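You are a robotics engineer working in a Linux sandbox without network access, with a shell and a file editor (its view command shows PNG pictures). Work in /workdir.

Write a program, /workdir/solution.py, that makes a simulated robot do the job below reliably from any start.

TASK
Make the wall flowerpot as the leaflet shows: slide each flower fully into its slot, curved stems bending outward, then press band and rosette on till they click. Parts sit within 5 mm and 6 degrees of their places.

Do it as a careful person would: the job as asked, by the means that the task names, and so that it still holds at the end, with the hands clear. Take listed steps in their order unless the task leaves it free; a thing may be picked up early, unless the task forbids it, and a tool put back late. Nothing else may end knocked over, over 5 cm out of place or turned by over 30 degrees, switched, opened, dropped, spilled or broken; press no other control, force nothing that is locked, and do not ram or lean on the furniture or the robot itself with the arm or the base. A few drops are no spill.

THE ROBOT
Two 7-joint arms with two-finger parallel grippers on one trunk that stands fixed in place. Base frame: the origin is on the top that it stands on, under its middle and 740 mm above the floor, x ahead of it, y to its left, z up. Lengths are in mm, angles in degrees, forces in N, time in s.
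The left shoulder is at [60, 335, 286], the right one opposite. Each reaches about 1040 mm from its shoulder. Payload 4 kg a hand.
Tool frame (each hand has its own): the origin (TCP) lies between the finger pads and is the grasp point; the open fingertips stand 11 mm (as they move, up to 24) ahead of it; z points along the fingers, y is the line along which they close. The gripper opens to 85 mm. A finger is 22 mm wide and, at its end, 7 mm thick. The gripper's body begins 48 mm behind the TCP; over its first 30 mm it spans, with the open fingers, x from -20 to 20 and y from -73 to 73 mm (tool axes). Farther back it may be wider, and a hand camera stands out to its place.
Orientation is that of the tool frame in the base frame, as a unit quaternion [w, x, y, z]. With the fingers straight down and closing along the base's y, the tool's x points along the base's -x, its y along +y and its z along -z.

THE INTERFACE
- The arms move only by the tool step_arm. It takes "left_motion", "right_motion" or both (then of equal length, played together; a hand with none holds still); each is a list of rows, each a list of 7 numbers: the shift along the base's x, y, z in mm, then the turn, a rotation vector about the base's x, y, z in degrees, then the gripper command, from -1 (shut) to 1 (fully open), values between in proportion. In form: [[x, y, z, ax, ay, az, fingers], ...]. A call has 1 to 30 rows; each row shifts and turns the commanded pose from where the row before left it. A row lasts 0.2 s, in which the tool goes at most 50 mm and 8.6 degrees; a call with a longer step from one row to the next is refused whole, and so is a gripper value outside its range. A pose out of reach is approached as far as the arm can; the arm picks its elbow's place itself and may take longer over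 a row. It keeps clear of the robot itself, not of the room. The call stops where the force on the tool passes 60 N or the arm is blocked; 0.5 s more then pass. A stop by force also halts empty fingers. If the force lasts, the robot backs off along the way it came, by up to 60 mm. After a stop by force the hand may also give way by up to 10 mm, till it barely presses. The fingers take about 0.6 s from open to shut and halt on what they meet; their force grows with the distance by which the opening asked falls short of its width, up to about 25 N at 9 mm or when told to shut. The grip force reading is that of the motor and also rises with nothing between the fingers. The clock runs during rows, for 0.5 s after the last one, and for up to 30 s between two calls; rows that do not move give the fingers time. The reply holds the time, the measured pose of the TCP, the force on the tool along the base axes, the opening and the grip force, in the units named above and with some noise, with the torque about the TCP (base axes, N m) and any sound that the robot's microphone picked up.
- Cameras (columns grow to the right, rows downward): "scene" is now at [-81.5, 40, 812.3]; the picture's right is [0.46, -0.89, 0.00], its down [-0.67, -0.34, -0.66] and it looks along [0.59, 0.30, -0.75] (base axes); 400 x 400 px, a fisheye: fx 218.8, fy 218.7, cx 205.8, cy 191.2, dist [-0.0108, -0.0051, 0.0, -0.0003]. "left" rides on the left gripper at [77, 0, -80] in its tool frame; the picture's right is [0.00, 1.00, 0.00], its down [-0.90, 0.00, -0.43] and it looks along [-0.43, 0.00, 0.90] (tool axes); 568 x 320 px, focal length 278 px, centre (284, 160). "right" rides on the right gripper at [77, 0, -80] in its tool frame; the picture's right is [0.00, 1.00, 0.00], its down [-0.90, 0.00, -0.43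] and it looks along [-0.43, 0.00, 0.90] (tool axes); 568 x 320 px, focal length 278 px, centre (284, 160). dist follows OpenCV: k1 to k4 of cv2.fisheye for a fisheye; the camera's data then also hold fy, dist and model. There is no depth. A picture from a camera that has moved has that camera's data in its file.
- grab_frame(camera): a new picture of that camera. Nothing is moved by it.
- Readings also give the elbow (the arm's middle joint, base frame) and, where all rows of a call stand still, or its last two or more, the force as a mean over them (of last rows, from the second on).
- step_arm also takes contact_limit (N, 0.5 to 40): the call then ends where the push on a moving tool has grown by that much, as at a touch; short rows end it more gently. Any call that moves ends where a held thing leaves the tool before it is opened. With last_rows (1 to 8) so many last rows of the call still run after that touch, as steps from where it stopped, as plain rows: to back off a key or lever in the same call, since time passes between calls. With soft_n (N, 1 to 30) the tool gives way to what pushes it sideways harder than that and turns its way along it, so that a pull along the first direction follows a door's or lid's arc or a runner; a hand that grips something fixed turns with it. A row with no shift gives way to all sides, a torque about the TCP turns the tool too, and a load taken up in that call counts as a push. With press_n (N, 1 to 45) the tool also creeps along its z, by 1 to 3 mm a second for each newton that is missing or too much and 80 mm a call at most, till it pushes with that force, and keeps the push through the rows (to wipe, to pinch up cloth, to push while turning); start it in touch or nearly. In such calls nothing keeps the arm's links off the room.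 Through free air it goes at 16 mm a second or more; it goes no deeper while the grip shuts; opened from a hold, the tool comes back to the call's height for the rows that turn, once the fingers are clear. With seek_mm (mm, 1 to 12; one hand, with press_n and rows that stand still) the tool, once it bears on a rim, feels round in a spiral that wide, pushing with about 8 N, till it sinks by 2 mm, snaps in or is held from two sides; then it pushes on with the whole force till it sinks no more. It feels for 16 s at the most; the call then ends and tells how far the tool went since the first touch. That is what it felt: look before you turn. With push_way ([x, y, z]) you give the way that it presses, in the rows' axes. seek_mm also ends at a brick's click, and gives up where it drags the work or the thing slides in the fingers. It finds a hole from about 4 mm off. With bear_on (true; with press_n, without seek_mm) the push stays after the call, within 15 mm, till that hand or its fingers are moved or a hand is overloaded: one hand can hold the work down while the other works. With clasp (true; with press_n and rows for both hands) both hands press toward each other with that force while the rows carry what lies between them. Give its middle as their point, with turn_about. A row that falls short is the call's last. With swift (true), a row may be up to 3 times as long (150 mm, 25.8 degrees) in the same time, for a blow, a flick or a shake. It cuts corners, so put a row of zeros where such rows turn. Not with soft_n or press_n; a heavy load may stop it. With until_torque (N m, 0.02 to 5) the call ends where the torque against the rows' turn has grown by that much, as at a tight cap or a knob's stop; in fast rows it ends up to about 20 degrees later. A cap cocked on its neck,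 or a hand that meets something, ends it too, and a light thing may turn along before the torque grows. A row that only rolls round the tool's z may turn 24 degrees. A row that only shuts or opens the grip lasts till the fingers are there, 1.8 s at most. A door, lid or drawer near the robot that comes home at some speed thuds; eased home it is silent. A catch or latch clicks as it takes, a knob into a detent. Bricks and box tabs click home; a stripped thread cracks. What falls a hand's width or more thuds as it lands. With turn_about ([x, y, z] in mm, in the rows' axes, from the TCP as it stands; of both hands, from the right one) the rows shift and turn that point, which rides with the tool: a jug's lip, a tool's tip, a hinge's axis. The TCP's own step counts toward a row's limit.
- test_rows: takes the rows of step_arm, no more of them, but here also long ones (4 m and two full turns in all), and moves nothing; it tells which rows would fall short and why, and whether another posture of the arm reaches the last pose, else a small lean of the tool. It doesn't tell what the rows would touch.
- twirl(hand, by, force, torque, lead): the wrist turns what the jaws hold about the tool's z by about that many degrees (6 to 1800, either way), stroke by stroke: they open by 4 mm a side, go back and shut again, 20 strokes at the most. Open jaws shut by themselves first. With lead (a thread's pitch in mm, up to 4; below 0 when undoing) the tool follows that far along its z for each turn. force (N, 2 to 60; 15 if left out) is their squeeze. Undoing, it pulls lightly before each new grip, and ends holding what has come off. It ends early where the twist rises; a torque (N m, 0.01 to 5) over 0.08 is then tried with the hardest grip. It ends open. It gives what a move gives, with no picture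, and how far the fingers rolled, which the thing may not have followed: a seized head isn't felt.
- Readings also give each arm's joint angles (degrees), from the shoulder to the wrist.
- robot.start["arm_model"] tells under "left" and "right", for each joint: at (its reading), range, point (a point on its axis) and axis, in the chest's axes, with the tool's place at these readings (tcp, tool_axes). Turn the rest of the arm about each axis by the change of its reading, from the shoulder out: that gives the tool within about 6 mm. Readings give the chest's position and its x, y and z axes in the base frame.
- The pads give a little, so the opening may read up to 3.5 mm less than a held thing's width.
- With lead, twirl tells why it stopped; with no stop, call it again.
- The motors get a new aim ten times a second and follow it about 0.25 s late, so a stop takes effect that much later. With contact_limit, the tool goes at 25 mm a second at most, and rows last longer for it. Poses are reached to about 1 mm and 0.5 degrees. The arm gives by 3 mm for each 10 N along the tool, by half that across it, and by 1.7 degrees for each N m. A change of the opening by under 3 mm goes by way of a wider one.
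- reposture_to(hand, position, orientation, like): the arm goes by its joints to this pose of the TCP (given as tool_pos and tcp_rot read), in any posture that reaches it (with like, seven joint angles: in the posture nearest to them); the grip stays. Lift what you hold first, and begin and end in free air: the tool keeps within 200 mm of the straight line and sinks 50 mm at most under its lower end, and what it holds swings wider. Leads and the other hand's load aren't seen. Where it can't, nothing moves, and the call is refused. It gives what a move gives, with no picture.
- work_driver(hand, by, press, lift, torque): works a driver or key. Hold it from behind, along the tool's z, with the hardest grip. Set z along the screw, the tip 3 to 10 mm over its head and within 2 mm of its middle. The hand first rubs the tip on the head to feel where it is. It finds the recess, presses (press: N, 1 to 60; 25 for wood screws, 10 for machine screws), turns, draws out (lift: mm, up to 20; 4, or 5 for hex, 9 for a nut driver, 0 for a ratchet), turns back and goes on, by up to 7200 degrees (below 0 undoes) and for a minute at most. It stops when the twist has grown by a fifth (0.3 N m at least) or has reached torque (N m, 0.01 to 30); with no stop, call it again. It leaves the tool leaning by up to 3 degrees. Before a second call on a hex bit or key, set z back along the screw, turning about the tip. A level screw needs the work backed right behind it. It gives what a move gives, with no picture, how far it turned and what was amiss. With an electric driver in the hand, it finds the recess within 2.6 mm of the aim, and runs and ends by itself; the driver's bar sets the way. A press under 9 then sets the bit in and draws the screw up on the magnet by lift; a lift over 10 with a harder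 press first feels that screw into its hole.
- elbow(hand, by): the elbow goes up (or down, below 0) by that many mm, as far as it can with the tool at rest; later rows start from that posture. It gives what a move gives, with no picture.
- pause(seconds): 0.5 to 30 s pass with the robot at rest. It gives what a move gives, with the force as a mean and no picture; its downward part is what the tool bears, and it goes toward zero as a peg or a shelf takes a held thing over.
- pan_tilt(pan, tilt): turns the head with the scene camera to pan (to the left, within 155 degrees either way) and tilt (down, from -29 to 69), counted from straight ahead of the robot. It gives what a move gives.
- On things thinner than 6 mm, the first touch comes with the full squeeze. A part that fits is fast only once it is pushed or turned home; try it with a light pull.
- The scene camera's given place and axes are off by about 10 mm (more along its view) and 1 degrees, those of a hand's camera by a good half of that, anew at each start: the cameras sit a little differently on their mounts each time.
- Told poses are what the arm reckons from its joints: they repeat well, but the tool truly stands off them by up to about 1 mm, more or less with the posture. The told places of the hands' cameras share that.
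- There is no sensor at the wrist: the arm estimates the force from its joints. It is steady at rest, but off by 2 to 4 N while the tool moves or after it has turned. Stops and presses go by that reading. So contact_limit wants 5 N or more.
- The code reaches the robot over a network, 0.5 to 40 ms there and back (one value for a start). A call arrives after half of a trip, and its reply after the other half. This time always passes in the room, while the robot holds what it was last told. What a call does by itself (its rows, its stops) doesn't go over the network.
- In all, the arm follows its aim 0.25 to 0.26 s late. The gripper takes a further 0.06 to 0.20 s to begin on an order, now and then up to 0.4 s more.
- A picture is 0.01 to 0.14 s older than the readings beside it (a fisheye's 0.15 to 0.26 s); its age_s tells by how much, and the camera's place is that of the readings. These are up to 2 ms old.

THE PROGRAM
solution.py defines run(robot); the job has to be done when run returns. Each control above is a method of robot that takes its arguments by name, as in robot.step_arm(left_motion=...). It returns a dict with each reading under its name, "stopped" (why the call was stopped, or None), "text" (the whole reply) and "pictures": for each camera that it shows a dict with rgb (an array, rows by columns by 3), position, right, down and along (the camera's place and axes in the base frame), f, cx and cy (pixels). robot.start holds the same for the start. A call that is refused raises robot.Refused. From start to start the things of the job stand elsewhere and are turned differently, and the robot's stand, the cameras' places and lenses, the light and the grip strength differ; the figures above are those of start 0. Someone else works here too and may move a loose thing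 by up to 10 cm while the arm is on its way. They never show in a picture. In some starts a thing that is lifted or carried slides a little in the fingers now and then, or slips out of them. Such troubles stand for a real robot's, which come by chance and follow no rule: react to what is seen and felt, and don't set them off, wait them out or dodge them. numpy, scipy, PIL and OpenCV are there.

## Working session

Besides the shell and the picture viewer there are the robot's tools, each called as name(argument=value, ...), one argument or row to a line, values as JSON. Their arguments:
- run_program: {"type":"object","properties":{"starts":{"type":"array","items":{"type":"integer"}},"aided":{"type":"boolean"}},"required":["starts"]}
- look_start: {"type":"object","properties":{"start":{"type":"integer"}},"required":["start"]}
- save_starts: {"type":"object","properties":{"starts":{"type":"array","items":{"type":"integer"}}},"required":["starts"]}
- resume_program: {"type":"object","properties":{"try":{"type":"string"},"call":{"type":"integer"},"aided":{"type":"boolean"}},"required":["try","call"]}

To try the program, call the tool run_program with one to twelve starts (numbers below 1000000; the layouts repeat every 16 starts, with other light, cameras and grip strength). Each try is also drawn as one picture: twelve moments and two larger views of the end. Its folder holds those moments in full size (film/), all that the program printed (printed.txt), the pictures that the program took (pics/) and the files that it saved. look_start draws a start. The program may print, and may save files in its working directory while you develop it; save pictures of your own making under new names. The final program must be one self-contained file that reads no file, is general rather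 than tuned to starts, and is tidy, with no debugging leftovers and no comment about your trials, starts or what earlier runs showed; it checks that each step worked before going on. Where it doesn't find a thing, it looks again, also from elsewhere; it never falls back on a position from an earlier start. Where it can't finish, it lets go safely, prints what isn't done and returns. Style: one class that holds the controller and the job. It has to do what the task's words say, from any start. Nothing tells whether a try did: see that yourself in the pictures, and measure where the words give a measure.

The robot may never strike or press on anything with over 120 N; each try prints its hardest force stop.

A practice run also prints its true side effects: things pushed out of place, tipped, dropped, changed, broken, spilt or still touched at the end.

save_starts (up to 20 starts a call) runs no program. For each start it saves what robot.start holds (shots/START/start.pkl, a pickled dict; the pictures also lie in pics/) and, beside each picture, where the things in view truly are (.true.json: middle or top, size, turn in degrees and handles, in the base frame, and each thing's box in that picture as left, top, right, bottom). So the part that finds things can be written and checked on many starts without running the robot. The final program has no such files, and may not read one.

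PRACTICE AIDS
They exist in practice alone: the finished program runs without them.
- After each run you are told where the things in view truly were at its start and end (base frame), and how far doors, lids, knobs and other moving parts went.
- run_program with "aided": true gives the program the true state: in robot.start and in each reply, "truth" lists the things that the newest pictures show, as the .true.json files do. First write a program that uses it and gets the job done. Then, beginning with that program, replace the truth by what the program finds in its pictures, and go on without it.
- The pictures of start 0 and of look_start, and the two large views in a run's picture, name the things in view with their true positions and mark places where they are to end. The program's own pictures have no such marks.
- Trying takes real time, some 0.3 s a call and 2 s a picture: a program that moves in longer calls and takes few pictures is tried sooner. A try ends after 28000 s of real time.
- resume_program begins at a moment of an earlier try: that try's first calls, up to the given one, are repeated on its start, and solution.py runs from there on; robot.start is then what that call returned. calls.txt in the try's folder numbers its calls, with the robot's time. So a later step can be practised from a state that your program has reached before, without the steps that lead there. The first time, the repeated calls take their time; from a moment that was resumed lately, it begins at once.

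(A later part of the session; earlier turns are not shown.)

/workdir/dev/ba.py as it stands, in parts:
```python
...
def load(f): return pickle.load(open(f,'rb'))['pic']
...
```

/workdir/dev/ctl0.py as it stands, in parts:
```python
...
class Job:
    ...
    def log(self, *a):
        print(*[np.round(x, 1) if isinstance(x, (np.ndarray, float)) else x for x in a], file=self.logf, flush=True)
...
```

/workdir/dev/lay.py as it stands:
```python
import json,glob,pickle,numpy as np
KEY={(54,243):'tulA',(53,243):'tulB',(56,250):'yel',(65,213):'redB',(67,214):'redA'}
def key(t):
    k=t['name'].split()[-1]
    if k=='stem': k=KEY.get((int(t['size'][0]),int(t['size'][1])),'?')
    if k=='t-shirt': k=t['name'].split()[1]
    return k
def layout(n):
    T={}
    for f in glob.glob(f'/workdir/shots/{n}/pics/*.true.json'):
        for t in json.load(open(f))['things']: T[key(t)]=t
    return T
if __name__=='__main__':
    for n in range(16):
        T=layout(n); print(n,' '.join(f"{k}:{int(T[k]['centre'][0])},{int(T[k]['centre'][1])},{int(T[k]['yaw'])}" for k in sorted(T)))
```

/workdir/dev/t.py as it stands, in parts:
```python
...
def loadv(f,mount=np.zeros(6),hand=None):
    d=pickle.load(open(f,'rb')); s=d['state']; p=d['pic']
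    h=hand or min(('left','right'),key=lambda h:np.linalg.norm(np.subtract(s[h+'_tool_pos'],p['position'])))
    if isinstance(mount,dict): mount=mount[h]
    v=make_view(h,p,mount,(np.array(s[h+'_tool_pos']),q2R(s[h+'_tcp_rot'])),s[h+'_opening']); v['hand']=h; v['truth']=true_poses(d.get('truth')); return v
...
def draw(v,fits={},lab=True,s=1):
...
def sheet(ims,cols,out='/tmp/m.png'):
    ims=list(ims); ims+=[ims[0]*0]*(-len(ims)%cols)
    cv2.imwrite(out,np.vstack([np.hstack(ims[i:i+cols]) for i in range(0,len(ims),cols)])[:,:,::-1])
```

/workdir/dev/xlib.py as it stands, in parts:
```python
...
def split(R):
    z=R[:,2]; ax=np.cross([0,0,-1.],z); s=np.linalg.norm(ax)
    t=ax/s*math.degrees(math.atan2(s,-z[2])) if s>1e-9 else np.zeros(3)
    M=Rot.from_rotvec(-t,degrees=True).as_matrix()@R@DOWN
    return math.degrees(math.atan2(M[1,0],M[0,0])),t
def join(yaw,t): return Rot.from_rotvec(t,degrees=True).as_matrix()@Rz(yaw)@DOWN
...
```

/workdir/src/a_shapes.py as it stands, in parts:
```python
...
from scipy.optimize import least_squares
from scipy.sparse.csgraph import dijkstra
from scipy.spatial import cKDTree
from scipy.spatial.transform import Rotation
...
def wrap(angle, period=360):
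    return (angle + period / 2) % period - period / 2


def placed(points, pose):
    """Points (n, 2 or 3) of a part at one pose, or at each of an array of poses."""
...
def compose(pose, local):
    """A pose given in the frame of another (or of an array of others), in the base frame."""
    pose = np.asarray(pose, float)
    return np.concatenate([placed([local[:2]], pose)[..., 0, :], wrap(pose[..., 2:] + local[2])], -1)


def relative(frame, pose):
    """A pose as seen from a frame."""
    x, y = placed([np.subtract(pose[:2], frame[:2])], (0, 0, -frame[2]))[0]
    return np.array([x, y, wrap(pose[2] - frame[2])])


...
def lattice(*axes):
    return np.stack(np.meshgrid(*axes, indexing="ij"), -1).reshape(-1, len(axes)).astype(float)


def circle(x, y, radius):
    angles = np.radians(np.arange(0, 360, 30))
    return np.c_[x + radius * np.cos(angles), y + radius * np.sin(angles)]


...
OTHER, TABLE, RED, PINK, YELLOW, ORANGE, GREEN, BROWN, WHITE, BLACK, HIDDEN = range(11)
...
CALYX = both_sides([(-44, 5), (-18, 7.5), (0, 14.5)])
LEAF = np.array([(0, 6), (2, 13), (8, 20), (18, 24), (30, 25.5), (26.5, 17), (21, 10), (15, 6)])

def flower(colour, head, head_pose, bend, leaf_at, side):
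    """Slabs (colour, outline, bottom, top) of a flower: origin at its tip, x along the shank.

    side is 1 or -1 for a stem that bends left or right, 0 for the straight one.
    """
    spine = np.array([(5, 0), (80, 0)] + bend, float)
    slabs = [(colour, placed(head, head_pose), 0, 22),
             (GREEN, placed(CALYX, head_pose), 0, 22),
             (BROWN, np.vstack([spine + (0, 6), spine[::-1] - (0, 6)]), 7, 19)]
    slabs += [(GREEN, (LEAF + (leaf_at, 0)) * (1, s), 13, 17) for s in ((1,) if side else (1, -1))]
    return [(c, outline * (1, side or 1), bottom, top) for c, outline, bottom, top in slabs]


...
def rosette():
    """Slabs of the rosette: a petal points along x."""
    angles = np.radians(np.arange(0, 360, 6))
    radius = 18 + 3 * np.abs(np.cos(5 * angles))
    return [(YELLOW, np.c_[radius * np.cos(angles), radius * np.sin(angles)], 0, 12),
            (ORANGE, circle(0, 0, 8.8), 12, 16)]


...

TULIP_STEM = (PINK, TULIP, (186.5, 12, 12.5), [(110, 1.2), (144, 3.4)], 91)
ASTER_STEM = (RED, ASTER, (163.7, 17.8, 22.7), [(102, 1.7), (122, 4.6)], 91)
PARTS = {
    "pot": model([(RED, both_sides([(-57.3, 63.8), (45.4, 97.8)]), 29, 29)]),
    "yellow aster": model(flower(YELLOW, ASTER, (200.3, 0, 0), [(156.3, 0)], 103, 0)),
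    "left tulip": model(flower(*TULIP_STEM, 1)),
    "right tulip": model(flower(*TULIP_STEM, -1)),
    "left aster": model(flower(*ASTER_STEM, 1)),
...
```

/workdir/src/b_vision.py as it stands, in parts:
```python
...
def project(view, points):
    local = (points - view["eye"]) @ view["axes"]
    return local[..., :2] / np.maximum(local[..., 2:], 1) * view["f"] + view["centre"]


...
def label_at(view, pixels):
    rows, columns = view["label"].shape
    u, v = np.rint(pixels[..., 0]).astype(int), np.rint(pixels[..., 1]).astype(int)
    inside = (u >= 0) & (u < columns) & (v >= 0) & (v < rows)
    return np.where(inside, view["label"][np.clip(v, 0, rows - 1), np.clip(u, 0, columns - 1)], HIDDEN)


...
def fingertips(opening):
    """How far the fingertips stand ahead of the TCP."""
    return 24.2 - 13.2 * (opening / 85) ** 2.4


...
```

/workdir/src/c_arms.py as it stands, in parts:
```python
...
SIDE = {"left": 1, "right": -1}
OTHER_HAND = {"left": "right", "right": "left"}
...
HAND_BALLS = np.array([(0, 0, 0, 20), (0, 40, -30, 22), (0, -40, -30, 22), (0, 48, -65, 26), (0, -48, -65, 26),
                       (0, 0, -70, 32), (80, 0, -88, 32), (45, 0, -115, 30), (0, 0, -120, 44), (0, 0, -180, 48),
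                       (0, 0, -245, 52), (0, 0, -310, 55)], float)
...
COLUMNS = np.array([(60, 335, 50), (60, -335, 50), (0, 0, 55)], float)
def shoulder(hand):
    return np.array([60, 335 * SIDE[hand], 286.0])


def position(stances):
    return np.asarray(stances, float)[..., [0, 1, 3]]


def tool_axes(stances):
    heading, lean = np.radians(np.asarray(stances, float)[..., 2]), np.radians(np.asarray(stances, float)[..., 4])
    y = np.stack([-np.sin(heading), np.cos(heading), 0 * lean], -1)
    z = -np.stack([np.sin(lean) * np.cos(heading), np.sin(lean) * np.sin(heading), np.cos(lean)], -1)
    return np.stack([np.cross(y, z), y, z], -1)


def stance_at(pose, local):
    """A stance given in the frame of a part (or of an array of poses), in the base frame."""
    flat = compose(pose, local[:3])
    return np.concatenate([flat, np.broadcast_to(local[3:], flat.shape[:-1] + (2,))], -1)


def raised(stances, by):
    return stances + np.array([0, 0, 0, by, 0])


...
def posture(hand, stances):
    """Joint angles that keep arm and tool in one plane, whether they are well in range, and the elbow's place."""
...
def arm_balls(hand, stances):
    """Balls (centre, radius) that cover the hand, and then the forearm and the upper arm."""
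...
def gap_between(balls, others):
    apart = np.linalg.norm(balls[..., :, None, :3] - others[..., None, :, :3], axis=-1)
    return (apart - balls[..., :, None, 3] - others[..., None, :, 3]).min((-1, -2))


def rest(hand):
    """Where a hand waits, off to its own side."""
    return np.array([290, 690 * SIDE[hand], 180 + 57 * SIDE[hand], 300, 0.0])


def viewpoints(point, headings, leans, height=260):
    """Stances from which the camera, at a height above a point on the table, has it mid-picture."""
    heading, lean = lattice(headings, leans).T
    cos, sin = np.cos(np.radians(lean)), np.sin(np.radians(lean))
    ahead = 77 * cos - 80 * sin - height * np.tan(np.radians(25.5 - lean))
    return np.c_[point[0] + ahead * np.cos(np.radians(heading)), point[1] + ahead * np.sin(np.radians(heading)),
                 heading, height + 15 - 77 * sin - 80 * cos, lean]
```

View /tmp/m.png

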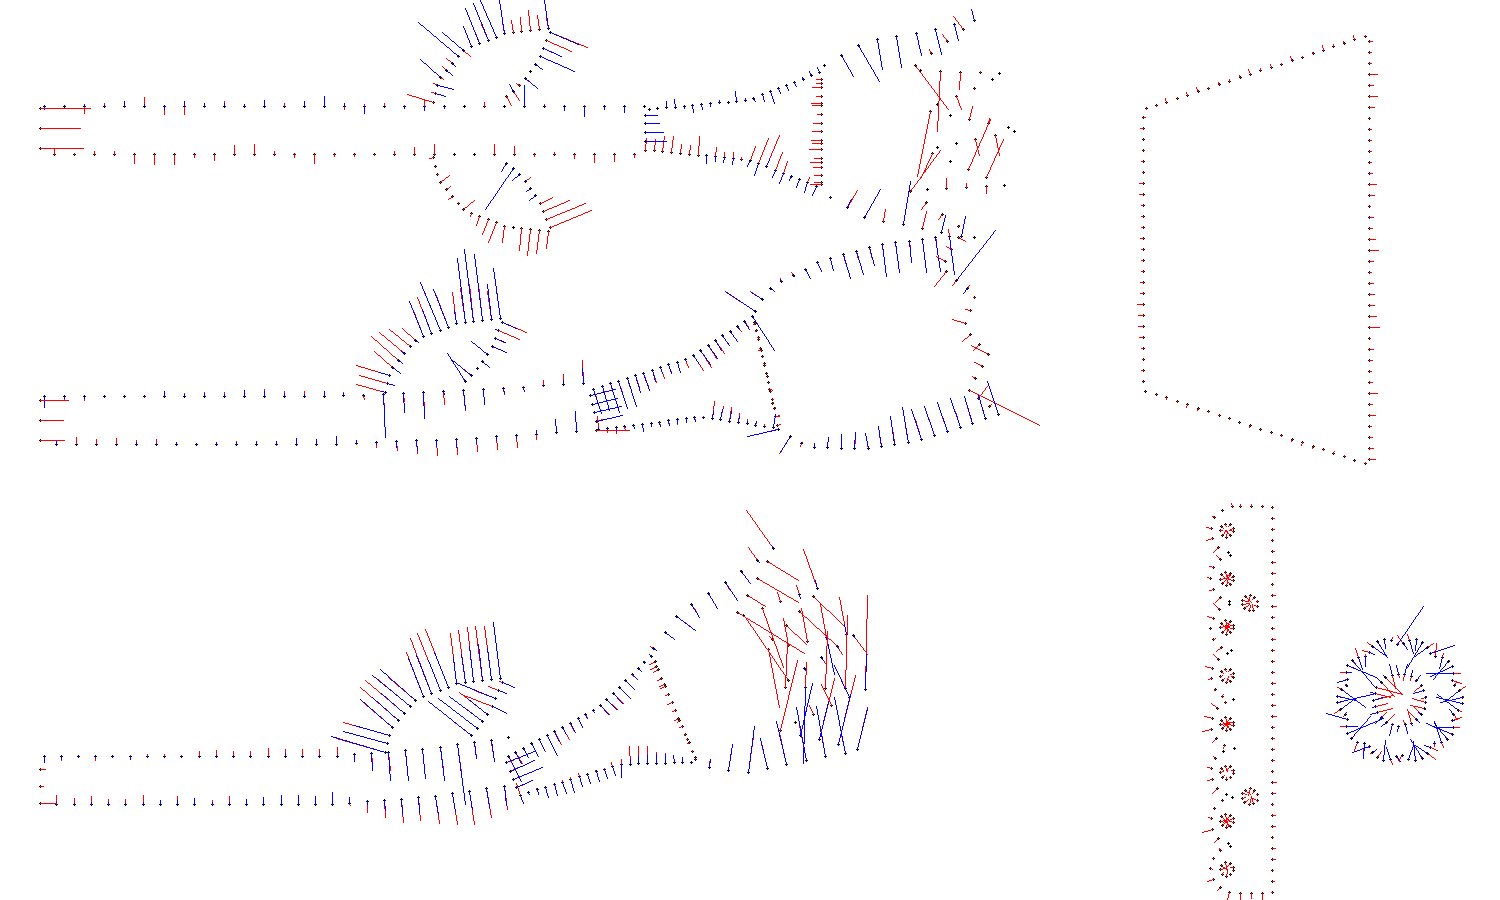

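```bash
cd /workdir; python - <<'E'
s=open('src/a_shapes.py').read()
s=s.replace("LEAF = np.array([(0, 6), (2, 13), (8, 20), (18, 24), (30, 25.5), (26.5, 17), (21, 10), (15, 6)])","LEAF = np.array([(-0.8, 6), (1, 13.4), (7.2, 21), (17.6, 25.6), (31, 26.8), (27, 17), (21, 10.3), (15, 6)])")
s=s.replace("(186.5, 12, 12.5), [(110, 1.2), (144, 3.4)], 91)","(186.8, 11.7, 12.3), [(110, 0.5), (144.5, 3.3)], 91)")
s=s.replace("(163.7, 17.8, 22.7), [(102, 1.7), (122, 4.6)], 91)","(163.8, 17.7, 22.9), [(102, 0.8), (122.3, 3.9)], 90.5)")
s=s.replace("[(156.3, 0)], 103, 0)","[(156.8, 0)], 103.5, 0)").replace("[(5, 0), (80, 0)]","[(5.5, 0), (80, 0)]")
s=s.replace("radius = 18 + 3 * np.abs(np.cos(5 * angles))","radius = 17 + 3.6 * np.abs(np.cos(5 * angles)) ** 0.5").replace("np.arange(0, 360, 6))","np.arange(0, 360, 3))")
s=s.replace("from scipy.sparse.csgraph import dijkstra\n","")
s+='''
SLOTS = {"yellow aster": 0, "left tulip": 16, "right tulip": -16, "left aster": 32, "right aster": -32}
SLOT_APEX, MOUTH, SEATED = -69.5, 127, 74
CENTRE_PEG, PLATE = (-19, 0, 0), 29
ON_PEGS = {"band": (36, 0, 0), "rosette": CENTRE_PEG}
BALANCE = {name: (165, 12 * np.sign(angle), 0) for name, angle in SLOTS.items()}


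def in_lane(pot, name, radius):
    """The pose of a flower in line with its slot, its tip at a radius from where the slots meet."""
    return compose(pot, compose((SLOT_APEX, 0, SLOTS[name]), (radius, 0, 0)))


def mouth_radius(name, aside):
    """The radius at which something in the lane, reaching out so far to both sides, meets the pot."""
    angle = np.radians(abs(SLOTS[name]))
    return (MOUTH + aside * np.sin(angle)) / np.cos(angle)


def lane_start(pot, name):
    return in_lane(pot, name, mouth_radius(name, 6) + 7)
'''
open('src/a_shapes.py','w').write(s)
E
cat > src/d_plan.py <<'E'


# ---------------------------------------------------------------- grips

LIFT, HOVER = 48, 60


def grip(x, y, heading, lean, width, opening, floor=0):
    """A grip in a part's frame: the fingertips come down around (x, y), to 3 mm above the floor."""
    stance = np.array([x, y, heading, floor + 3 + 11 * abs(np.sin(np.radians(lean))), lean])
    stance[[0, 1, 3]] -= fingertips(width) * tool_axes(stance)[:, 2]
    corners = lattice((-12, 0, 12), np.outer((1, -1), opening / 2 + np.array([0, 7, 14])).ravel())
    return {"stance": stance, "width": width, "opening": opening, "at": x,
            "footprint": placed(corners, (x, y, heading))}


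def shank_grips(name, leans):
    """Grips just short of the leaf; a positive lean tips the wrist toward the flower's head."""
    return [grip((84 if SLOTS[name] == 0 else 77) - 0.25 * max(lean, 0), 0, heading, lean * sign, 12, 26)
            for lean in leans for heading, sign in ((0, 1), (180, -1))]


def neck_grips(name, leans):
    x, y, bend = {0: (165, 0, 0), 16: (154, 4.5, 12), 32: (136, 6, 23)}[abs(SLOTS[name])]
    side = np.sign(SLOTS[name])
    return [grip(x, y * side, bend * side + heading, lean * sign, 14, 27)
            for lean in leans for heading, sign in ((0, 1), (180, -1))]


GRIPS = {name: shank_grips(name, (0, 20, -20)) for name in SLOTS}
GRIPS["pot"] = [grip(*CENTRE_PEG[:2], heading, lean, 6, 30, PLATE - 1.5)
                for lean in (0, 12, -12) for heading in range(0, 360, 45)]
GRIPS["band"] = [grip(-3.7, 0, heading, lean, 28, 44) for lean in (0, 20, -20) for heading in (90, -90)]
GRIPS["rosette"] = [grip(0, 0, heading, lean, 40, 56) for lean in (0, 20, -20) for heading in range(0, 360, 36)]
HOLDS = np.array([grip(-17, 0, way + heading, lean * sign, 60, 60, PLATE - 3)["stance"] for lean in (20, 35)
                  for way in (180, 140, 220, 100, 260) for heading, sign in ((0, 1), (180, -1))])


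# ---------------------------------------------------------------- the table

CELL, CORNER, CELLS = 10, np.array([-200, -900]), (90, 220)
LEVELS = np.arange(0, 301, 30)


def cell_of(points):
    index = np.rint((points[..., :2] - CORNER) / CELL).astype(int)
    return np.clip(index[..., 0], 0, CELLS[0] - 1), np.clip(index[..., 1], 0, CELLS[1] - 1)


def chart_table(views, poses):
    """The table's front edge, and at each level the distance to what stands there besides the parts.

    Nothing reaches up to a point through which some view sees the bare table.
    """
    cells = lattice(*map(np.arange, CELLS)) * CELL + CORNER
    bodies = np.vstack([placed(PARTS[name]["body"], pose) for name, pose in poses.items()])
    clear = np.zeros((len(LEVELS), len(cells)), bool)
    for view in views:
        bare = (view["label"] == TABLE).astype(np.uint8)
        for height in (0, 15, 30):
            for u, v in project(view, np.c_[bodies, np.full(len(bodies), height)]):
                cv2.circle(bare, (round(u), round(v)), 7, 1, -1)
        bare = cv2.morphologyEx(cv2.medianBlur(bare, 7), cv2.MORPH_OPEN, np.ones((11, 11), np.uint8))
        for k, level in enumerate(LEVELS):
            clear[k] |= label_at({"label": bare}, project(view, np.c_[cells, np.full(len(cells), level)])) == 1
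    clear, (x, y) = np.logical_or.accumulate(clear).reshape(-1, *CELLS), cells.T.reshape(2, *CELLS)
    among = (y[0] > bodies[:, 1].min()) & (y[0] < bodies[:, 1].max())
    edge = np.percentile(np.where(ndimage.binary_opening(clear[0], np.ones((9, 1))), x, 0).max(0)[among], 30)
    clear |= x >= edge - CELL
    for cx, cy, radius in COLUMNS:
        clear &= np.hypot(x - cx, y - cy) > radius
    return {"edge": edge, "end": bodies[:, 1].max() + 10,
            "room": np.array([ndimage.distance_transform_edt(level) * CELL - CELL / 2 for level in clear])}


def room(table, points, height=0):
    """How far points at a height are from what stands on the table."""
    return table["room"][(np.clip(height / LEVELS[1], 0, len(LEVELS) - 1).astype(int), *cell_of(points))]


def support(table, name, poses):
    """How far a part's weight bears inside the table's edge."""
    if name in SLOTS:
        return table["edge"] - compose(poses, BALANCE[name])[..., 0]
    return table["edge"] - placed(0.8 * PARTS[name]["body"][::4], poses)[..., 0].max(-1)


def fits_on_table(table, name, poses, margin):
    body = placed(PARTS[name]["body"][::4], poses)
    return ((support(table, name, poses) > 18) & (room(table, body).min(-1) > margin)
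            & (body[..., 1].max(-1) < table["end"]))


def attainable(table, hand, stances, beside=None):
    """Which stances the arm can take, clear of the room and of the other arm (at rest, unless given)."""
    stances = np.asarray(stances, float)
    fine = np.array(posture(hand, stances)[1])
    if fine.any():
        balls = arm_balls(hand, stances[fine])
        body = balls[:, 1:len(HAND_BALLS)]
        other = arm_balls(OTHER_HAND[hand], rest(OTHER_HAND[hand]) if beside is None else beside)
        fine[fine] = (((room(table, body, body[..., 2] - 0.7 * body[..., 3]) - body[..., 3]).min(-1) > 5)
                      & (gap_between(balls, other) > 18))
    return fine


def can_grip(table, hand, grip, poses):
    stances = stance_at(poses, grip["stance"])
    fine = attainable(table, hand, stances) & (room(table, placed(grip["footprint"], poses)).min(-1) > 0)
    fine[fine] = attainable(table, hand, raised(stances[fine], HOVER + PLATE))
    return fine


# ---------------------------------------------------------------- planning

def work_zone(pot, name):
    """The points of the table that the step with this part needs for itself."""
    if name not in SLOTS:
        return placed(PARTS["pot"]["body"] * (1.2, 1.05), pot)
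    shape = np.vstack([PARTS[name]["body"][::2], GRIPS[name][0]["footprint"], neck_grips(name, [0])[0]["footprint"]])
    radii = np.linspace(SEATED, mouth_radius(name, 6) + 10, 6)
    return np.concatenate([placed(shape, in_lane(pot, name, radius)) for radius in radii], -2)


def in_the_way(points, poses, margin):
    tree = cKDTree(points)
    return [name for name, pose in poses.items() if tree.query(placed(PARTS[name]["body"], pose))[0].min() < margin]


def lane_view(pot, name, heading):
    """Stances from which both the pot and the flower in its lane are seen."""
    middle = in_lane(pot, name, 185)
    return viewpoints(middle, [heading], (15, 5, 25, -5), 300)


def plan_slide(table, pot, name):
    """The best way to slide a flower in while the other hand holds the pot down, or None."""
    holds, best = stance_at(pot, HOLDS), None
    ends = np.array([lane_start(pot, name), in_lane(pot, name, SEATED)])
    for hand, holder in OTHER_HAND.items():
        usable = holds[attainable(table, holder, np.array([holds, raised(holds, HOVER)])).all(0)]
        if not len(usable):
            continue
        holder_balls = arm_balls(holder, usable)
        for shank, neck in zip(shank_grips(name, (0, 15)), neck_grips(name, (0, 15))):
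            if not (can_grip(table, hand, shank, ends).all() and can_grip(table, hand, neck, ends[1:]).all()):
                continue
            stances = np.vstack([stance_at(ends, shank["stance"]), stance_at(ends[1:], neck["stance"])])
            views = lane_view(pot, name, stances[0, 2])
            views = views[attainable(table, hand, views)]
            if not len(views) or np.ptp(posture(hand, stances)[0][:, 6]) > 90:
                continue
            balls = arm_balls(hand, np.vstack([stances, raised(stances, HOVER)]))
            gaps = gap_between(balls[:, None], holder_balls).min(0)
            view_gaps = gap_between(arm_balls(hand, views)[:, None], holder_balls)
            gaps = np.minimum(gaps, view_gaps.max(0))
            merits = np.minimum(gaps, 45) - 0.5 * abs(shank["stance"][4]) - 0.2 * np.abs(usable[:, 4])
            k = merits.argmax()
            if gaps[k] > 18 and (best is None or merits[k] > best["merit"]):
                best = {"hand": hand, "shank": shank, "neck": neck, "hold": usable[k], "merit": merits[k],
                        "view": views[(view_gaps[:, k] >= min(gaps[k], 30)).argmax()]}
    return best


def can_place(table, name, poses, hands=SIDE):
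    return np.any([can_grip(table, hand, grip, poses) for hand in hands for grip in GRIPS[name]], 0)


def choose_site(table, poses):
    """Where to build: room for all flowers, work for both hands, and few parts to move away."""
    sites = np.vstack([poses["pot"], lattice(np.arange(40, table["edge"], 15), np.arange(-400, table["end"], 20),
                                             np.arange(-180, 180, 7.5))])
    sites = sites[fits_on_table(table, "pot", sites, 15)]
    for name in SLOTS:
        sites = sites[fits_on_table(table, name, lane_start(sites, name), 15)]
        sites = sites[fits_on_table(table, name, in_lane(sites, name, SEATED), 15)]
    for name in SLOTS:
        sites = sites[np.any([np.any([posture(hand, stance_at(in_lane(sites, name, 110), shank["stance"]))[1]
                                      for shank in shank_grips(name, (0, 15))], 0)
                              & np.any([posture(holder, stance_at(sites, hold))[1] for hold in HOLDS], 0)
                              for hand, holder in OTHER_HAND.items()], 0)]
    slack = np.min([np.minimum(support(table, name, lane_start(sites, name)),
                               room(table, placed(PARTS[name]["body"][::4], lane_start(sites, name))).min(-1))
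                    for name in SLOTS], 0)
    order, costs = list(PARTS), -np.minimum(slack, 50) / 20
    for k, name in enumerate(order[1:], 1):
        others = cKDTree(placed(PARTS[name]["body"], poses[name]))
        zone = np.vstack([work_zone((0, 0, 0), step)[::9] for step in order[:k]])
        costs += others.query(placed(zone, sites), distance_upper_bound=20)[0].min(-1) < 20
    found = []
    for k in np.argsort(costs):
        if len(found) >= 6 or (found and costs[k] > min(found)[0] + 0.5):
            break
        merits = []
        for name in reversed(SLOTS):
            plan = plan_slide(table, sites[k], name)
            if plan is None:
                break
            merits.append(plan["merit"])
        else:
            if all(can_place(table, name, compose(sites[k:k + 1], ON_PEGS.get(name, (0, 0, 0))))[0]
                   for name in ("pot", *ON_PEGS)):
                found.append((costs[k] + (41 - min(merits)) / 20, k))
    LAST.update(n=len(sites), tried=int(np.flatnonzero(np.argsort(costs) == k)[0]), found=found, slack=slack)
    return sites[min(found)[1]] if found else None
LAST = {}
E
python - <<'E'
s=open('/workdir/src/c_arms.py').read()
a=s.index('def stance_at'); b=s.index('def raised')
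s=s[:a]+'''def stance_at(pose, local):
    """Stances given in the frame of a part, in the base frame; either argument may be an array."""
    pose, local = np.asarray(pose, float), np.asarray(local, float)
    place = placed(local.reshape(-1, 5)[:, :2], pose).reshape(pose.shape[:-1] + local.shape[:-1] + (2,))
    return np.stack(np.broadcast_arrays(place[..., 0], place[..., 1], wrap(pose[..., 2] + local[..., 2]),
                                        local[..., 3], local[..., 4]), -1)


'''+s[b:]
open('/workdir/src/c_arms.py','w').write(s)
E
cat > dev/mk_tables.py <<'E'
exec(open('/workdir/dev/t.py').read())
out={}
for n in range(16):
    d=glob.glob(f'runs/01[23]_start{n}')[0]; M={h:np.zeros(6) for h in SIDE}
    fs=sorted(glob.glob(f'runs/014_start{n}/p0*.pkl'))
    if fs: M=pickle.load(open(f'runs/014_start{n}/mounts.pkl','rb'))
    else: fs=[f'{d}/v{k}.pkl' for k in range(6)]
    V=[loadv(f,M) for f in fs]; T={}
    for v in V: T.update(v['truth'])
    T={k:T[k] for k in PARTS}
    out[n]=(chart_table([v for v in V if v['eye'][2]>400],T),T)
pickle.dump(out,open('dev/tables.pkl','wb'))
E
cat >> dev/t.py <<'E'
COL={RED:(220,0,0),PINK:(255,100,200),YELLOW:(220,190,0),WHITE:(0,150,255)}
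def plot(table,poses,site=None,s=.3,txt='',extra=()):
    h=(table['room']<0).sum(0); im=np.stack([np.where(h>0,200-h*12,255)]*3,-1).astype(np.uint8)
    im=cv2.resize(im,None,fx=10*s,fy=10*s,interpolation=0); P=lambda p:(int((p[1]-CORNER[1]+5)*s),int((p[0]-CORNER[0]+5)*s))
    cv2.line(im,P((table['edge'],-900)),P((table['edge'],table['end'])),(0,0,0))
    if site is not None:
        for n in ('pot',*SLOTS):
            for p in work_zone(site,n): cv2.circle(im,P(p),0,(120,220,120),-1)
    for n,q in poses.items():
        for p in placed(PARTS[n]['body'],q): cv2.circle(im,P(p),0,COL[PARTS[n]['colour']],-1)
    for p in extra: cv2.circle(im,P(p),1,(0,0,255),-1)
    im=np.ascontiguousarray(im[int(60*s):int(720*s),int(350*s):int(2020*s)][::-1,::-1]); cv2.putText(im,txt,(3,12),0,.4,(0,0,200)); im[-1]=0; im[:,-1]=0; return im
E
python dev/mk_tables.py; cat > /tmp/t6.py <<'E'
exec(open('/workdir/dev/t.py').read())
TB=pickle.load(open('dev/tables.pkl','rb')); ims=[]
for n,(tb,T) in TB.items():
    t=time.time(); s=choose_site(tb,T)
    print(n,tb['edge'],s,round(time.time()-t,1),LAST['n'],LAST['tried'],np.round([f[0] for f in LAST['found']],1),s is not None and (round(LAST['slack'][min(LAST['found'])[1]]),[(p['hand'][0],round(p['merit'])) for p in [plan_slide(tb,s,k) for k in SLOTS]]),flush=True)
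    ims.append(plot(tb,T,s,txt=str(n)))
sheet(ims,3)
E
timeout 560 python /tmp/t6.py
```

```text
0 450.0 [310.  520.  112.5] 4.4 1212 88 [0.4 0.1 0.2 0.3 1.  0.3] (35, [('l', 30), ('l', 30), ('l', 30), ('l', 25), ('l', 30)])
1 450.0 [295. 500. 105.] 4.1 479 221 [1.2 1.4 1.1 1.1 1.2 1. ] (30, [('l', 38), ('l', 38), ('l', 38), ('l', 30), ('l', 38)])
2 450.0 [175. 120.   0.] 5.1 1781 67 [-0.6 -0.2 -0.9  0.3 -0.  -0.1] (46, [('l', 41), ('l', 41), ('l', 41), ('l', 34), ('l', 41)])
3 400.0 [ 310.  260. -120.] 7.7 142 141 [2.7 2.1 2.8 3.  3.4] (32, [('r', 29), ('r', 26), ('r', 41), ('r', 41), ('r', 31)])
4 450.0 [175.  100.   -7.5] 7.6 1780 102 [-0.4 -0.6 -0.2 -0.8 -0.   0.7] (43, [('l', 41), ('l', 41), ('l', 41), ('l', 34), ('l', 41)])
5 400.0 [190.  500.   97.5] 3.5 660 138 [0.  0.2 0.5 0.  0.  0. ] (55, [('l', 38), ('l', 30), ('l', 38), ('l', 30), ('l', 35)])
6 400.0 [ 310.  260. -120.] 7.9 119 118 [2.1 2.7 3.  2.8 3.4] (32, [('r', 29), ('r', 26), ('r', 41), ('r', 41), ('r', 31)])
7 450.0 [265.  300.  -97.5] 11.1 314 239 [2.3 2.3 3.  2.7 2.8 2.2] (30, [('r', 29), ('r', 38), ('r', 26), ('r', 38), ('r', 34)])
8 450.0 [ 355.   240.  -127.5] 6.4 1088 168 [0.7 0.2 0.3 0.3 0.6 0.5] (55, [('r', 29), ('r', 26), ('r', 41), ('r', 41), ('r', 38)])
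9 450.0 [175.  500.   67.5] 11.3 448 332 [1.9 2.3 2.3 3.  2.7 2.8] (27, [('l', 38), ('l', 38), ('l', 29), ('l', 38), ('l', 16)])
10 450.0 [160. -40.   0.] 8.7 1770 133 [-0.4 -0.7 -0.7 -0.4 -0.6 -0.4] (60, [('r', 41), ('r', 41), ('r', 28), ('r', 37), ('r', 26)])
11 400.0 [205.  540.   97.5] 2.7 455 146 [0.5 0.6 0.4 1.4 0.3 1.2] (40, [('l', 38), ('l', 38), ('l', 38), ('l', 38), ('l', 35)])
12 400.0 [ 100.  -120.    22.5] 7.5 301 222 [1.3 1.8 2.7 2.1 1.9 1.9] (45, [('r', 41), ('r', 38), ('r', 34), ('r', 30), ('r', 34)])
13 440.0 [235. 540.  90.] 4.0 297 135 [0.7 1.3 0.5] (17, [('l', 38), ('l', 38), ('l', 38), ('l', 38), ('l', 33)])
14 450.0 [175.  500.   67.5] 11.5 1010 395 [1.4 1.4 1.6 2.4 1.7 2.5] (17, [('l', 38), ('l', 38), ('l', 29), ('l', 38), ('l', 16)])
15 450.0 [ 295.  300. -105.] 9.1 436 282 [2.2 2.5 2.7 2.1 2.8 2.2] (30, [('r', 29), ('r', 41), ('r', 34), ('r', 41), ('r', 32)])
```

View /tmp/m.png

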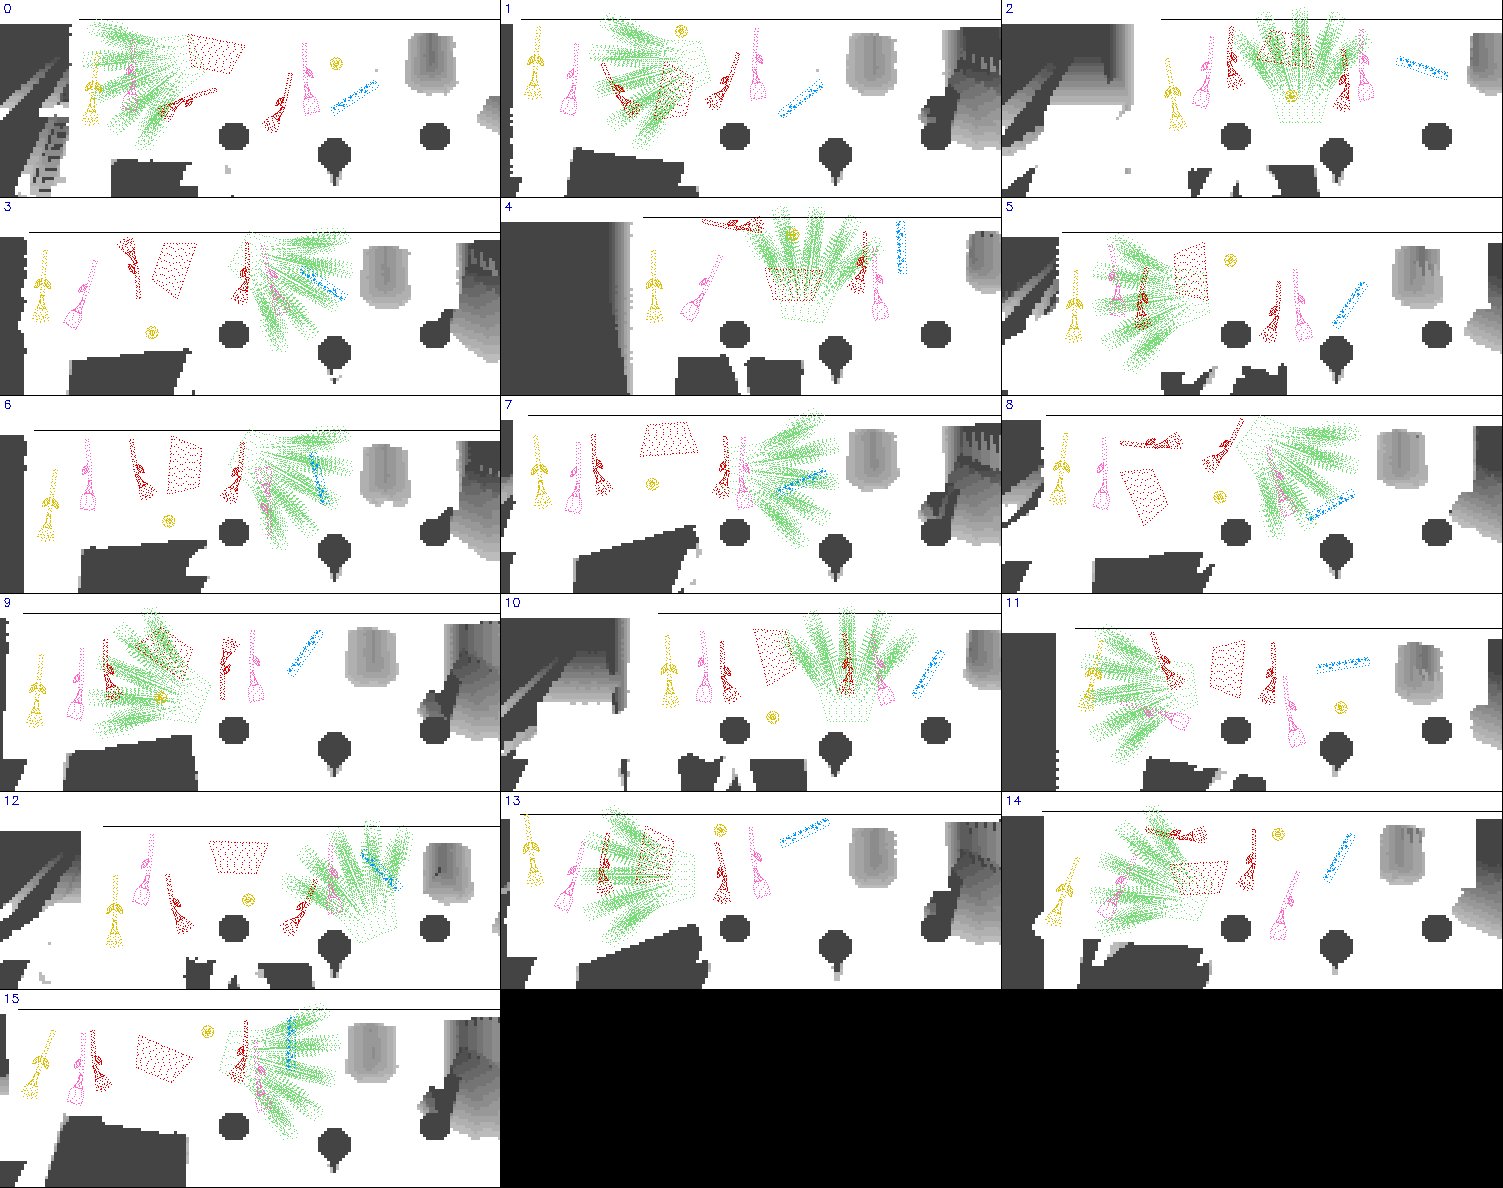

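```bash
cd /workdir; python - <<'E'
s=open('src/d_plan.py').read()
s=s.replace("LAST = {}\n","")
s=s.replace("    LAST.update(n=len(sites), tried=int(np.flatnonzero(np.argsort(costs) == k)[0]), found=found, slack=slack)\n","")
s+='''

def between(start, end, share):
    """Stances on the straight way from one to another, turning the short way round."""
    change = end - start
    change[..., 2] = wrap(change[..., 2])
    return start[..., None, :] + share[:, None] * change[..., None, :]


def plan_way(table, hand, name, grip, start, goal):
    """Stances through which a lifted part stays over the table and clear of what stands on it, or None."""
    first, last = raised(stance_at([start, goal], grip["stance"]), LIFT + PLATE * (name in ON_PEGS))
    stops = np.tile(first, (1, 1))
    grid = lattice(np.arange(100, table["edge"], 35), np.arange(-400, table["end"], 50), np.arange(-180, 180, 30))
    stops = np.vstack([stops, np.c_[grid, np.tile(first[3:], (len(grid), 1))]])
    stops = stops[posture(hand, stops)[1]]
    lengths = sum(np.hypot(*(stops - end)[:, :2].T) + np.abs(wrap((stops - end)[:, 2])) for end in (first, last))
    lengths[0] = 0
    in_hand = relative(grip["stance"], (0, 0, 0))
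    for batch in np.split(stops[np.argsort(lengths)], (1, 30, 100, 200, 400, 700))[:-1]:
        share = np.linspace(0, 1, 16)
        ways = np.concatenate([between(first, batch, share), between(batch, last, share)], 1)
        loads = compose(ways[..., :3], in_hand)
        slack = np.minimum(room(table, placed(PARTS[name]["body"][::4], loads), LIFT).min(-1),
                           support(table, name, loads))
        fine = ((slack >= np.minimum(15, slack[:, [0, -1]].min(-1, keepdims=True) - 1)).all(-1)
                & (np.abs(np.diff(posture(hand, ways)[0][..., 6])) < 60).all(-1))
        fine[fine] = attainable(table, hand, ways[fine]).all(-1)
        if fine.any():
            return np.array([first, batch[fine.argmax()], last])
    return None


def grips_for(table, name, poses):
    """The ways to pick a part up where it lies, the plainest first: (hand, grip, parts under the fingers)."""
    others = {other: pose for other, pose in poses.items() if other != name}
    ways = [(hand, grip, in_the_way(placed(grip["footprint"], poses[name]), others, 5))
            for grip in GRIPS[name] for hand in SIDE if can_grip(table, hand, grip, poses[name][None])[0]]
    return sorted(ways, key=lambda way: len(way[2]))


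def plan_carry(table, name, poses, goals, ways):
    """How to take a part to the first of some goals that can be reached in one go, or None."""
    for goal in goals:
        for hand, grip, crowding in ways:
            if can_grip(table, hand, grip, goal[None])[0]:
                way = plan_way(table, hand, name, grip, poses[name], goal)
                if way is not None:
                    return {"hand": hand, "grip": grip, "goal": goal, "way": way, "crowding": crowding}
    return None


def plan_parking(table, name, poses, reserved, final, ways):
    """How to put a part down at a free spot from which it can later be taken to its final pose, or None."""
    taken = np.zeros(CELLS, bool)
    for points in reserved + [placed(PARTS[n]["body"], pose) for n, pose in poses.items() if n != name]:
        taken[cell_of(points)] = True
    free = ndimage.distance_transform_edt(~ndimage.binary_closing(taken)) * CELL
    turns = [0] if name == "rosette" else np.arange(-180, 180, 15)
    spots = lattice(np.arange(40, table["edge"] + 60, 20), np.arange(-500, table["end"], 20), poses[name][2] + turns)
    spots = spots[fits_on_table(table, name, spots, 15) & (support(table, name, spots) > 35)]
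    shape = np.vstack([PARTS[name]["body"][::3], GRIPS[name][0]["footprint"]])
    slack = free[cell_of(placed(shape, spots))].min(-1)
    costs = (np.hypot(*(spots - poses[name])[:, :2].T) + np.abs(wrap(spots[:, 2] - poses[name][2]))
             - 12 * np.minimum(slack, 40))
    spots = spots[slack >= 20][np.argsort(costs[slack >= 20])]
    onward = [(hand, grip) for hand in SIDE for grip in GRIPS[name] if can_grip(table, hand, grip, final[None])[0]]
    for batch in np.split(spots, range(200, len(spots), 200)):
        for options in (ways, onward):
            batch = batch[np.any([can_grip(table, *option[:2], batch) for option in options], 0)]
        for spot in batch[:40:5]:
            if plan_carry(table, name, {name: spot}, [final], [(*option, []) for option in onward
                                                               if can_grip(table, *option, spot[None])[0]]):
                plan = plan_carry(table, name, poses, [spot], ways)
                if plan:
                    return plan
    return None
'''
s=s.replace("poses[name][2] + turns)","poses[name][2] + np.array(turns))")
open('src/d_plan.py','w').write(s)
E
cat > /tmp/t7.py <<'E'
exec(open('/workdir/dev/t.py').read())
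TB=pickle.load(open('dev/tables.pkl','rb')); ims=[]
try: SS=pickle.load(open('/tmp/sites.pkl','rb'))
except: SS={n:choose_site(tb,T) for n,(tb,T) in TB.items()}; pickle.dump(SS,open('/tmp/sites.pkl','wb'))
order=list(PARTS)
for n,(tb,T) in TB.items():
    site=SS[n]; T=dict(T); t=time.time(); log=[]
    goal=lambda k: site if k=='pot' else lane_start(site,k) if k in SLOTS else compose(site,ON_PEGS[k])
    i=0
    while i<8 and len(log)<30:
        k=order[i]; loose={o:T[o] for o in order[i+1:]}
        b=in_the_way(work_zone(site,k),loose,10); plan=None
        if not b:
            ways=grips_for(tb,k,T); plan=plan_carry(tb,k,T,[goal(k)],ways)
        if plan: T[k]=in_lane(site,k,SEATED) if k in SLOTS else goal(k); i+=1; m=k
        else:
            m=b[0] if b else k
            plan=plan_parking(tb,m,T,[work_zone(site,o) for o in order[:order.index(m)]],goal(m),grips_for(tb,m,T))
            if not plan: log.append('FAIL '+m); break
            T[m]=plan['goal']
        log.append(('' if m==k and i>order.index(k) else 'P:' if b else 'R:')+''.join(w[0] for w in m.split())+'/'+plan['hand'][0]+(str(int(plan['grip']['stance'][4])) if plan['grip']['stance'][4] else '')+('!' if plan['crowding'] else ''))
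    print(n,round(time.time()-t,1),len(log),' '.join(log),flush=True)
E
timeout 570 python /tmp/t7.py
```

```text
0 0.8 9 p/l P:rt/l ya/l lt/l rt/l la/l20 ra/l-20 b/l r/l
1 0.5 3 p/l12 P:la/l FAIL yellow aster
2 1.1 9 P:r/r-20 p/r ya/l lt/l rt/l la/l ra/l b/l r/r-20
3 1.0 5 P:lt/r P:ra/r20 p/l P:b/l FAIL yellow aster
4 1.3 9 p/l ya/l P:r/r lt/l! rt/l-20 la/l ra/l b/l r/r
5 1.1 5 R:p/l p/l12 P:rt/l P:la/l FAIL yellow aster
6 2.4 12 P:lt/r P:ra/l-20 p/l P:b/l ya/l lt/r R:rt/l-20 rt/r la/l ra/r20 b/l r/l-20
7 1.4 11 P:lt/r P:ra/l-20 p/l12 P:b/l ya/l lt/l rt/l20 la/l ra/r-20 b/l-20 r/l20
8 0.9 4 P:lt/r p/l P:b/l FAIL yellow aster
9 1.8 12 P:r/l p/l-12 P:la/l ya/l R:lt/l lt/l rt/l la/l ra/l-20 R:b/r b/l20 r/l20
10 1.5 10 P:lt/l P:ra/r p/l ya/l lt/l rt/l la/l-20 ra/r b/l r/r
11 1.4 11 P:rt/l P:la/l R:p/l-12 p/l12 ya/l lt/l-20 rt/l la/l ra/l20 b/l r/l20
12 2.4 12 P:lt/l P:b/l p/l12 ya/l P:ra/r lt/l rt/l la/l-20 ra/r b/l R:r/r-20 r/l-20
13 0.9 4 p/l P:rt/l P:la/l FAIL yellow aster
14 2.0 11 p/l-12 P:rt/l ya/l R:lt/r lt/l rt/l la/l R:ra/l ra/l b/l20 r/l20
15 1.4 11 P:lt/r P:ra/l p/l12 P:b/l-20 ya/l lt/r rt/l20! la/l ra/r b/l-20 r/l20
```

```bash
cd /workdir; cat > /tmp/t8.py <<'E'
exec(open('/workdir/dev/t.py').read())
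TB=pickle.load(open('dev/tables.pkl','rb'))
for n in (1,3,5,8,13):
    tb,T=TB[n]; p=T['yellow aster']; print(n,p)
    for g in GRIPS['yellow aster']:
        s=stance_at(p,g['stance']); ss=np.array([s,raised(s,HOVER+PLATE)]); b=arm_balls('left',ss)[:,1:len(HAND_BALLS)]
        print('  ',g['stance'][[2,4]],posture('left',ss)[1],np.linalg.norm(position(ss)-309.5*tool_axes(ss)[...,2]-shoulder('left'),axis=1).round(),posture('left',s)[0][6].round(),(room(tb,b,b[...,2]-.7*b[...,3])-b[...,3]).min(-1).round(),room(tb,placed(g['footprint'],p)).min())
E
python /tmp/t8.py
```

```text
1 [430.52 988.11 175.  ]
   [0. 0.] [False False] [722. 733.] 72.0 [9. 9.] 55.0
   [180.   0.] [False False] [722. 733.] -108.0 [9. 9.] 55.0
   [ 0. 20.] [ True  True] [694. 704.] 80.0 [-1. -1.] 55.0
   [180. -20.] [ True  True] [694. 704.] -100.0 [-1. -1.] 55.0
   [  0. -20.] [False False] [765. 774.] 66.0 [9. 9.] 55.0
   [180.  20.] [False False] [765. 774.] -114.0 [9. 9.] 55.0
3 [346.7  963.28 176.  ]
   [0. 0.] [ True  True] [668. 680.] 76.0 [-21. -21.] 25.0
   [180.   0.] [ True  True] [668. 680.] -104.0 [-21. -21.] 25.0
   [ 0. 20.] [ True  True] [650. 660.] 85.0 [-17. -17.] 25.0
   [180. -20.] [ True  True] [650. 660.] -95.0 [-17. -17.] 25.0
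   [  0. -20.] [ True  True] [703. 712.] 69.0 [-11. -11.] 25.0
   [180.  20.] [ True  True] [703. 712.] -111.0 [-11. -11.] 25.0
5 [279.92 867.64 178.  ]
   [0. 0.] [ True  True] [555. 570.] 78.0 [-21. -21.] 25.0
   [180.   0.] [ True  True] [555. 570.] -102.0 [-21. -21.] 25.0
   [ 0. 20.] [ True  True] [541. 554.] 88.0 [-21. -21.] 25.0
   [180. -20.] [ True  True] [541. 554.] -92.0 [-21. -21.] 25.0
   [  0. -20.] [ True  True] [588. 600.] 69.0 [-21. -21.] 25.0
   [180.  20.] [ True  True] [588. 600.] -111.0 [-21. -21.] 25.0
8 [397.07 900.77 173.  ]
   [0. 0.] [ True  True] [631. 645.] 73.0 [-3. -3.] 36.23105625617661
   [180.   0.] [ True  True] [631. 645.] -107.0 [-3. -3.] 36.23105625617661
   [ 0. 20.] [ True  True] [608. 619.] 82.0 [-11. -11.] 36.23105625617661
   [180. -20.] [ True  True] [608. 619.] -98.0 [-11. -11.] 36.23105625617661
   [  0. -20.] [ True  True] [672. 682.] 66.0 [1. 1.] 36.23105625617661
   [180.  20.] [ True  True] [672. 682.] -114.0 [1. 1.] 36.23105625617661
13 [ 446.78 1032.4  -172.  ]
   [0. 0.] [False False] [752. 763.] 58.0 [-11. -11.] 35.0
   [180.   0.] [False False] [752. 763.] -122.0 [-11. -11.] 35.0
   [ 0. 20.] [ True  True] [699. 709.] 66.0 [-1. -1.] 35.0
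   [180. -20.] [ True  True] [699. 709.] -114.0 [-1. -1.] 35.0
   [  0. -20.] [False False] [817. 825.] 54.0 [-11. -11.] 35.0
   [180.  20.] [False False] [817. 825.] -126.0 [-11. -11.] 35.0
```

```bash
cd /workdir; python - <<'E'
exec(open('/workdir/dev/t.py').read())
ims=[cv2.resize(draw(loadv(f)),None,fx=.62,fy=.62,interpolation=cv2.INTER_AREA) for f in ('runs/013_start13/v0.pkl','runs/014_start3/p000.pkl','runs/014_start5/p000.pkl','runs/014_start5/p001.pkl','runs/014_start2/p000.pkl','runs/014_start2/p001.pkl')]
sheet(ims,2)
E
```

```text
(no output)
```

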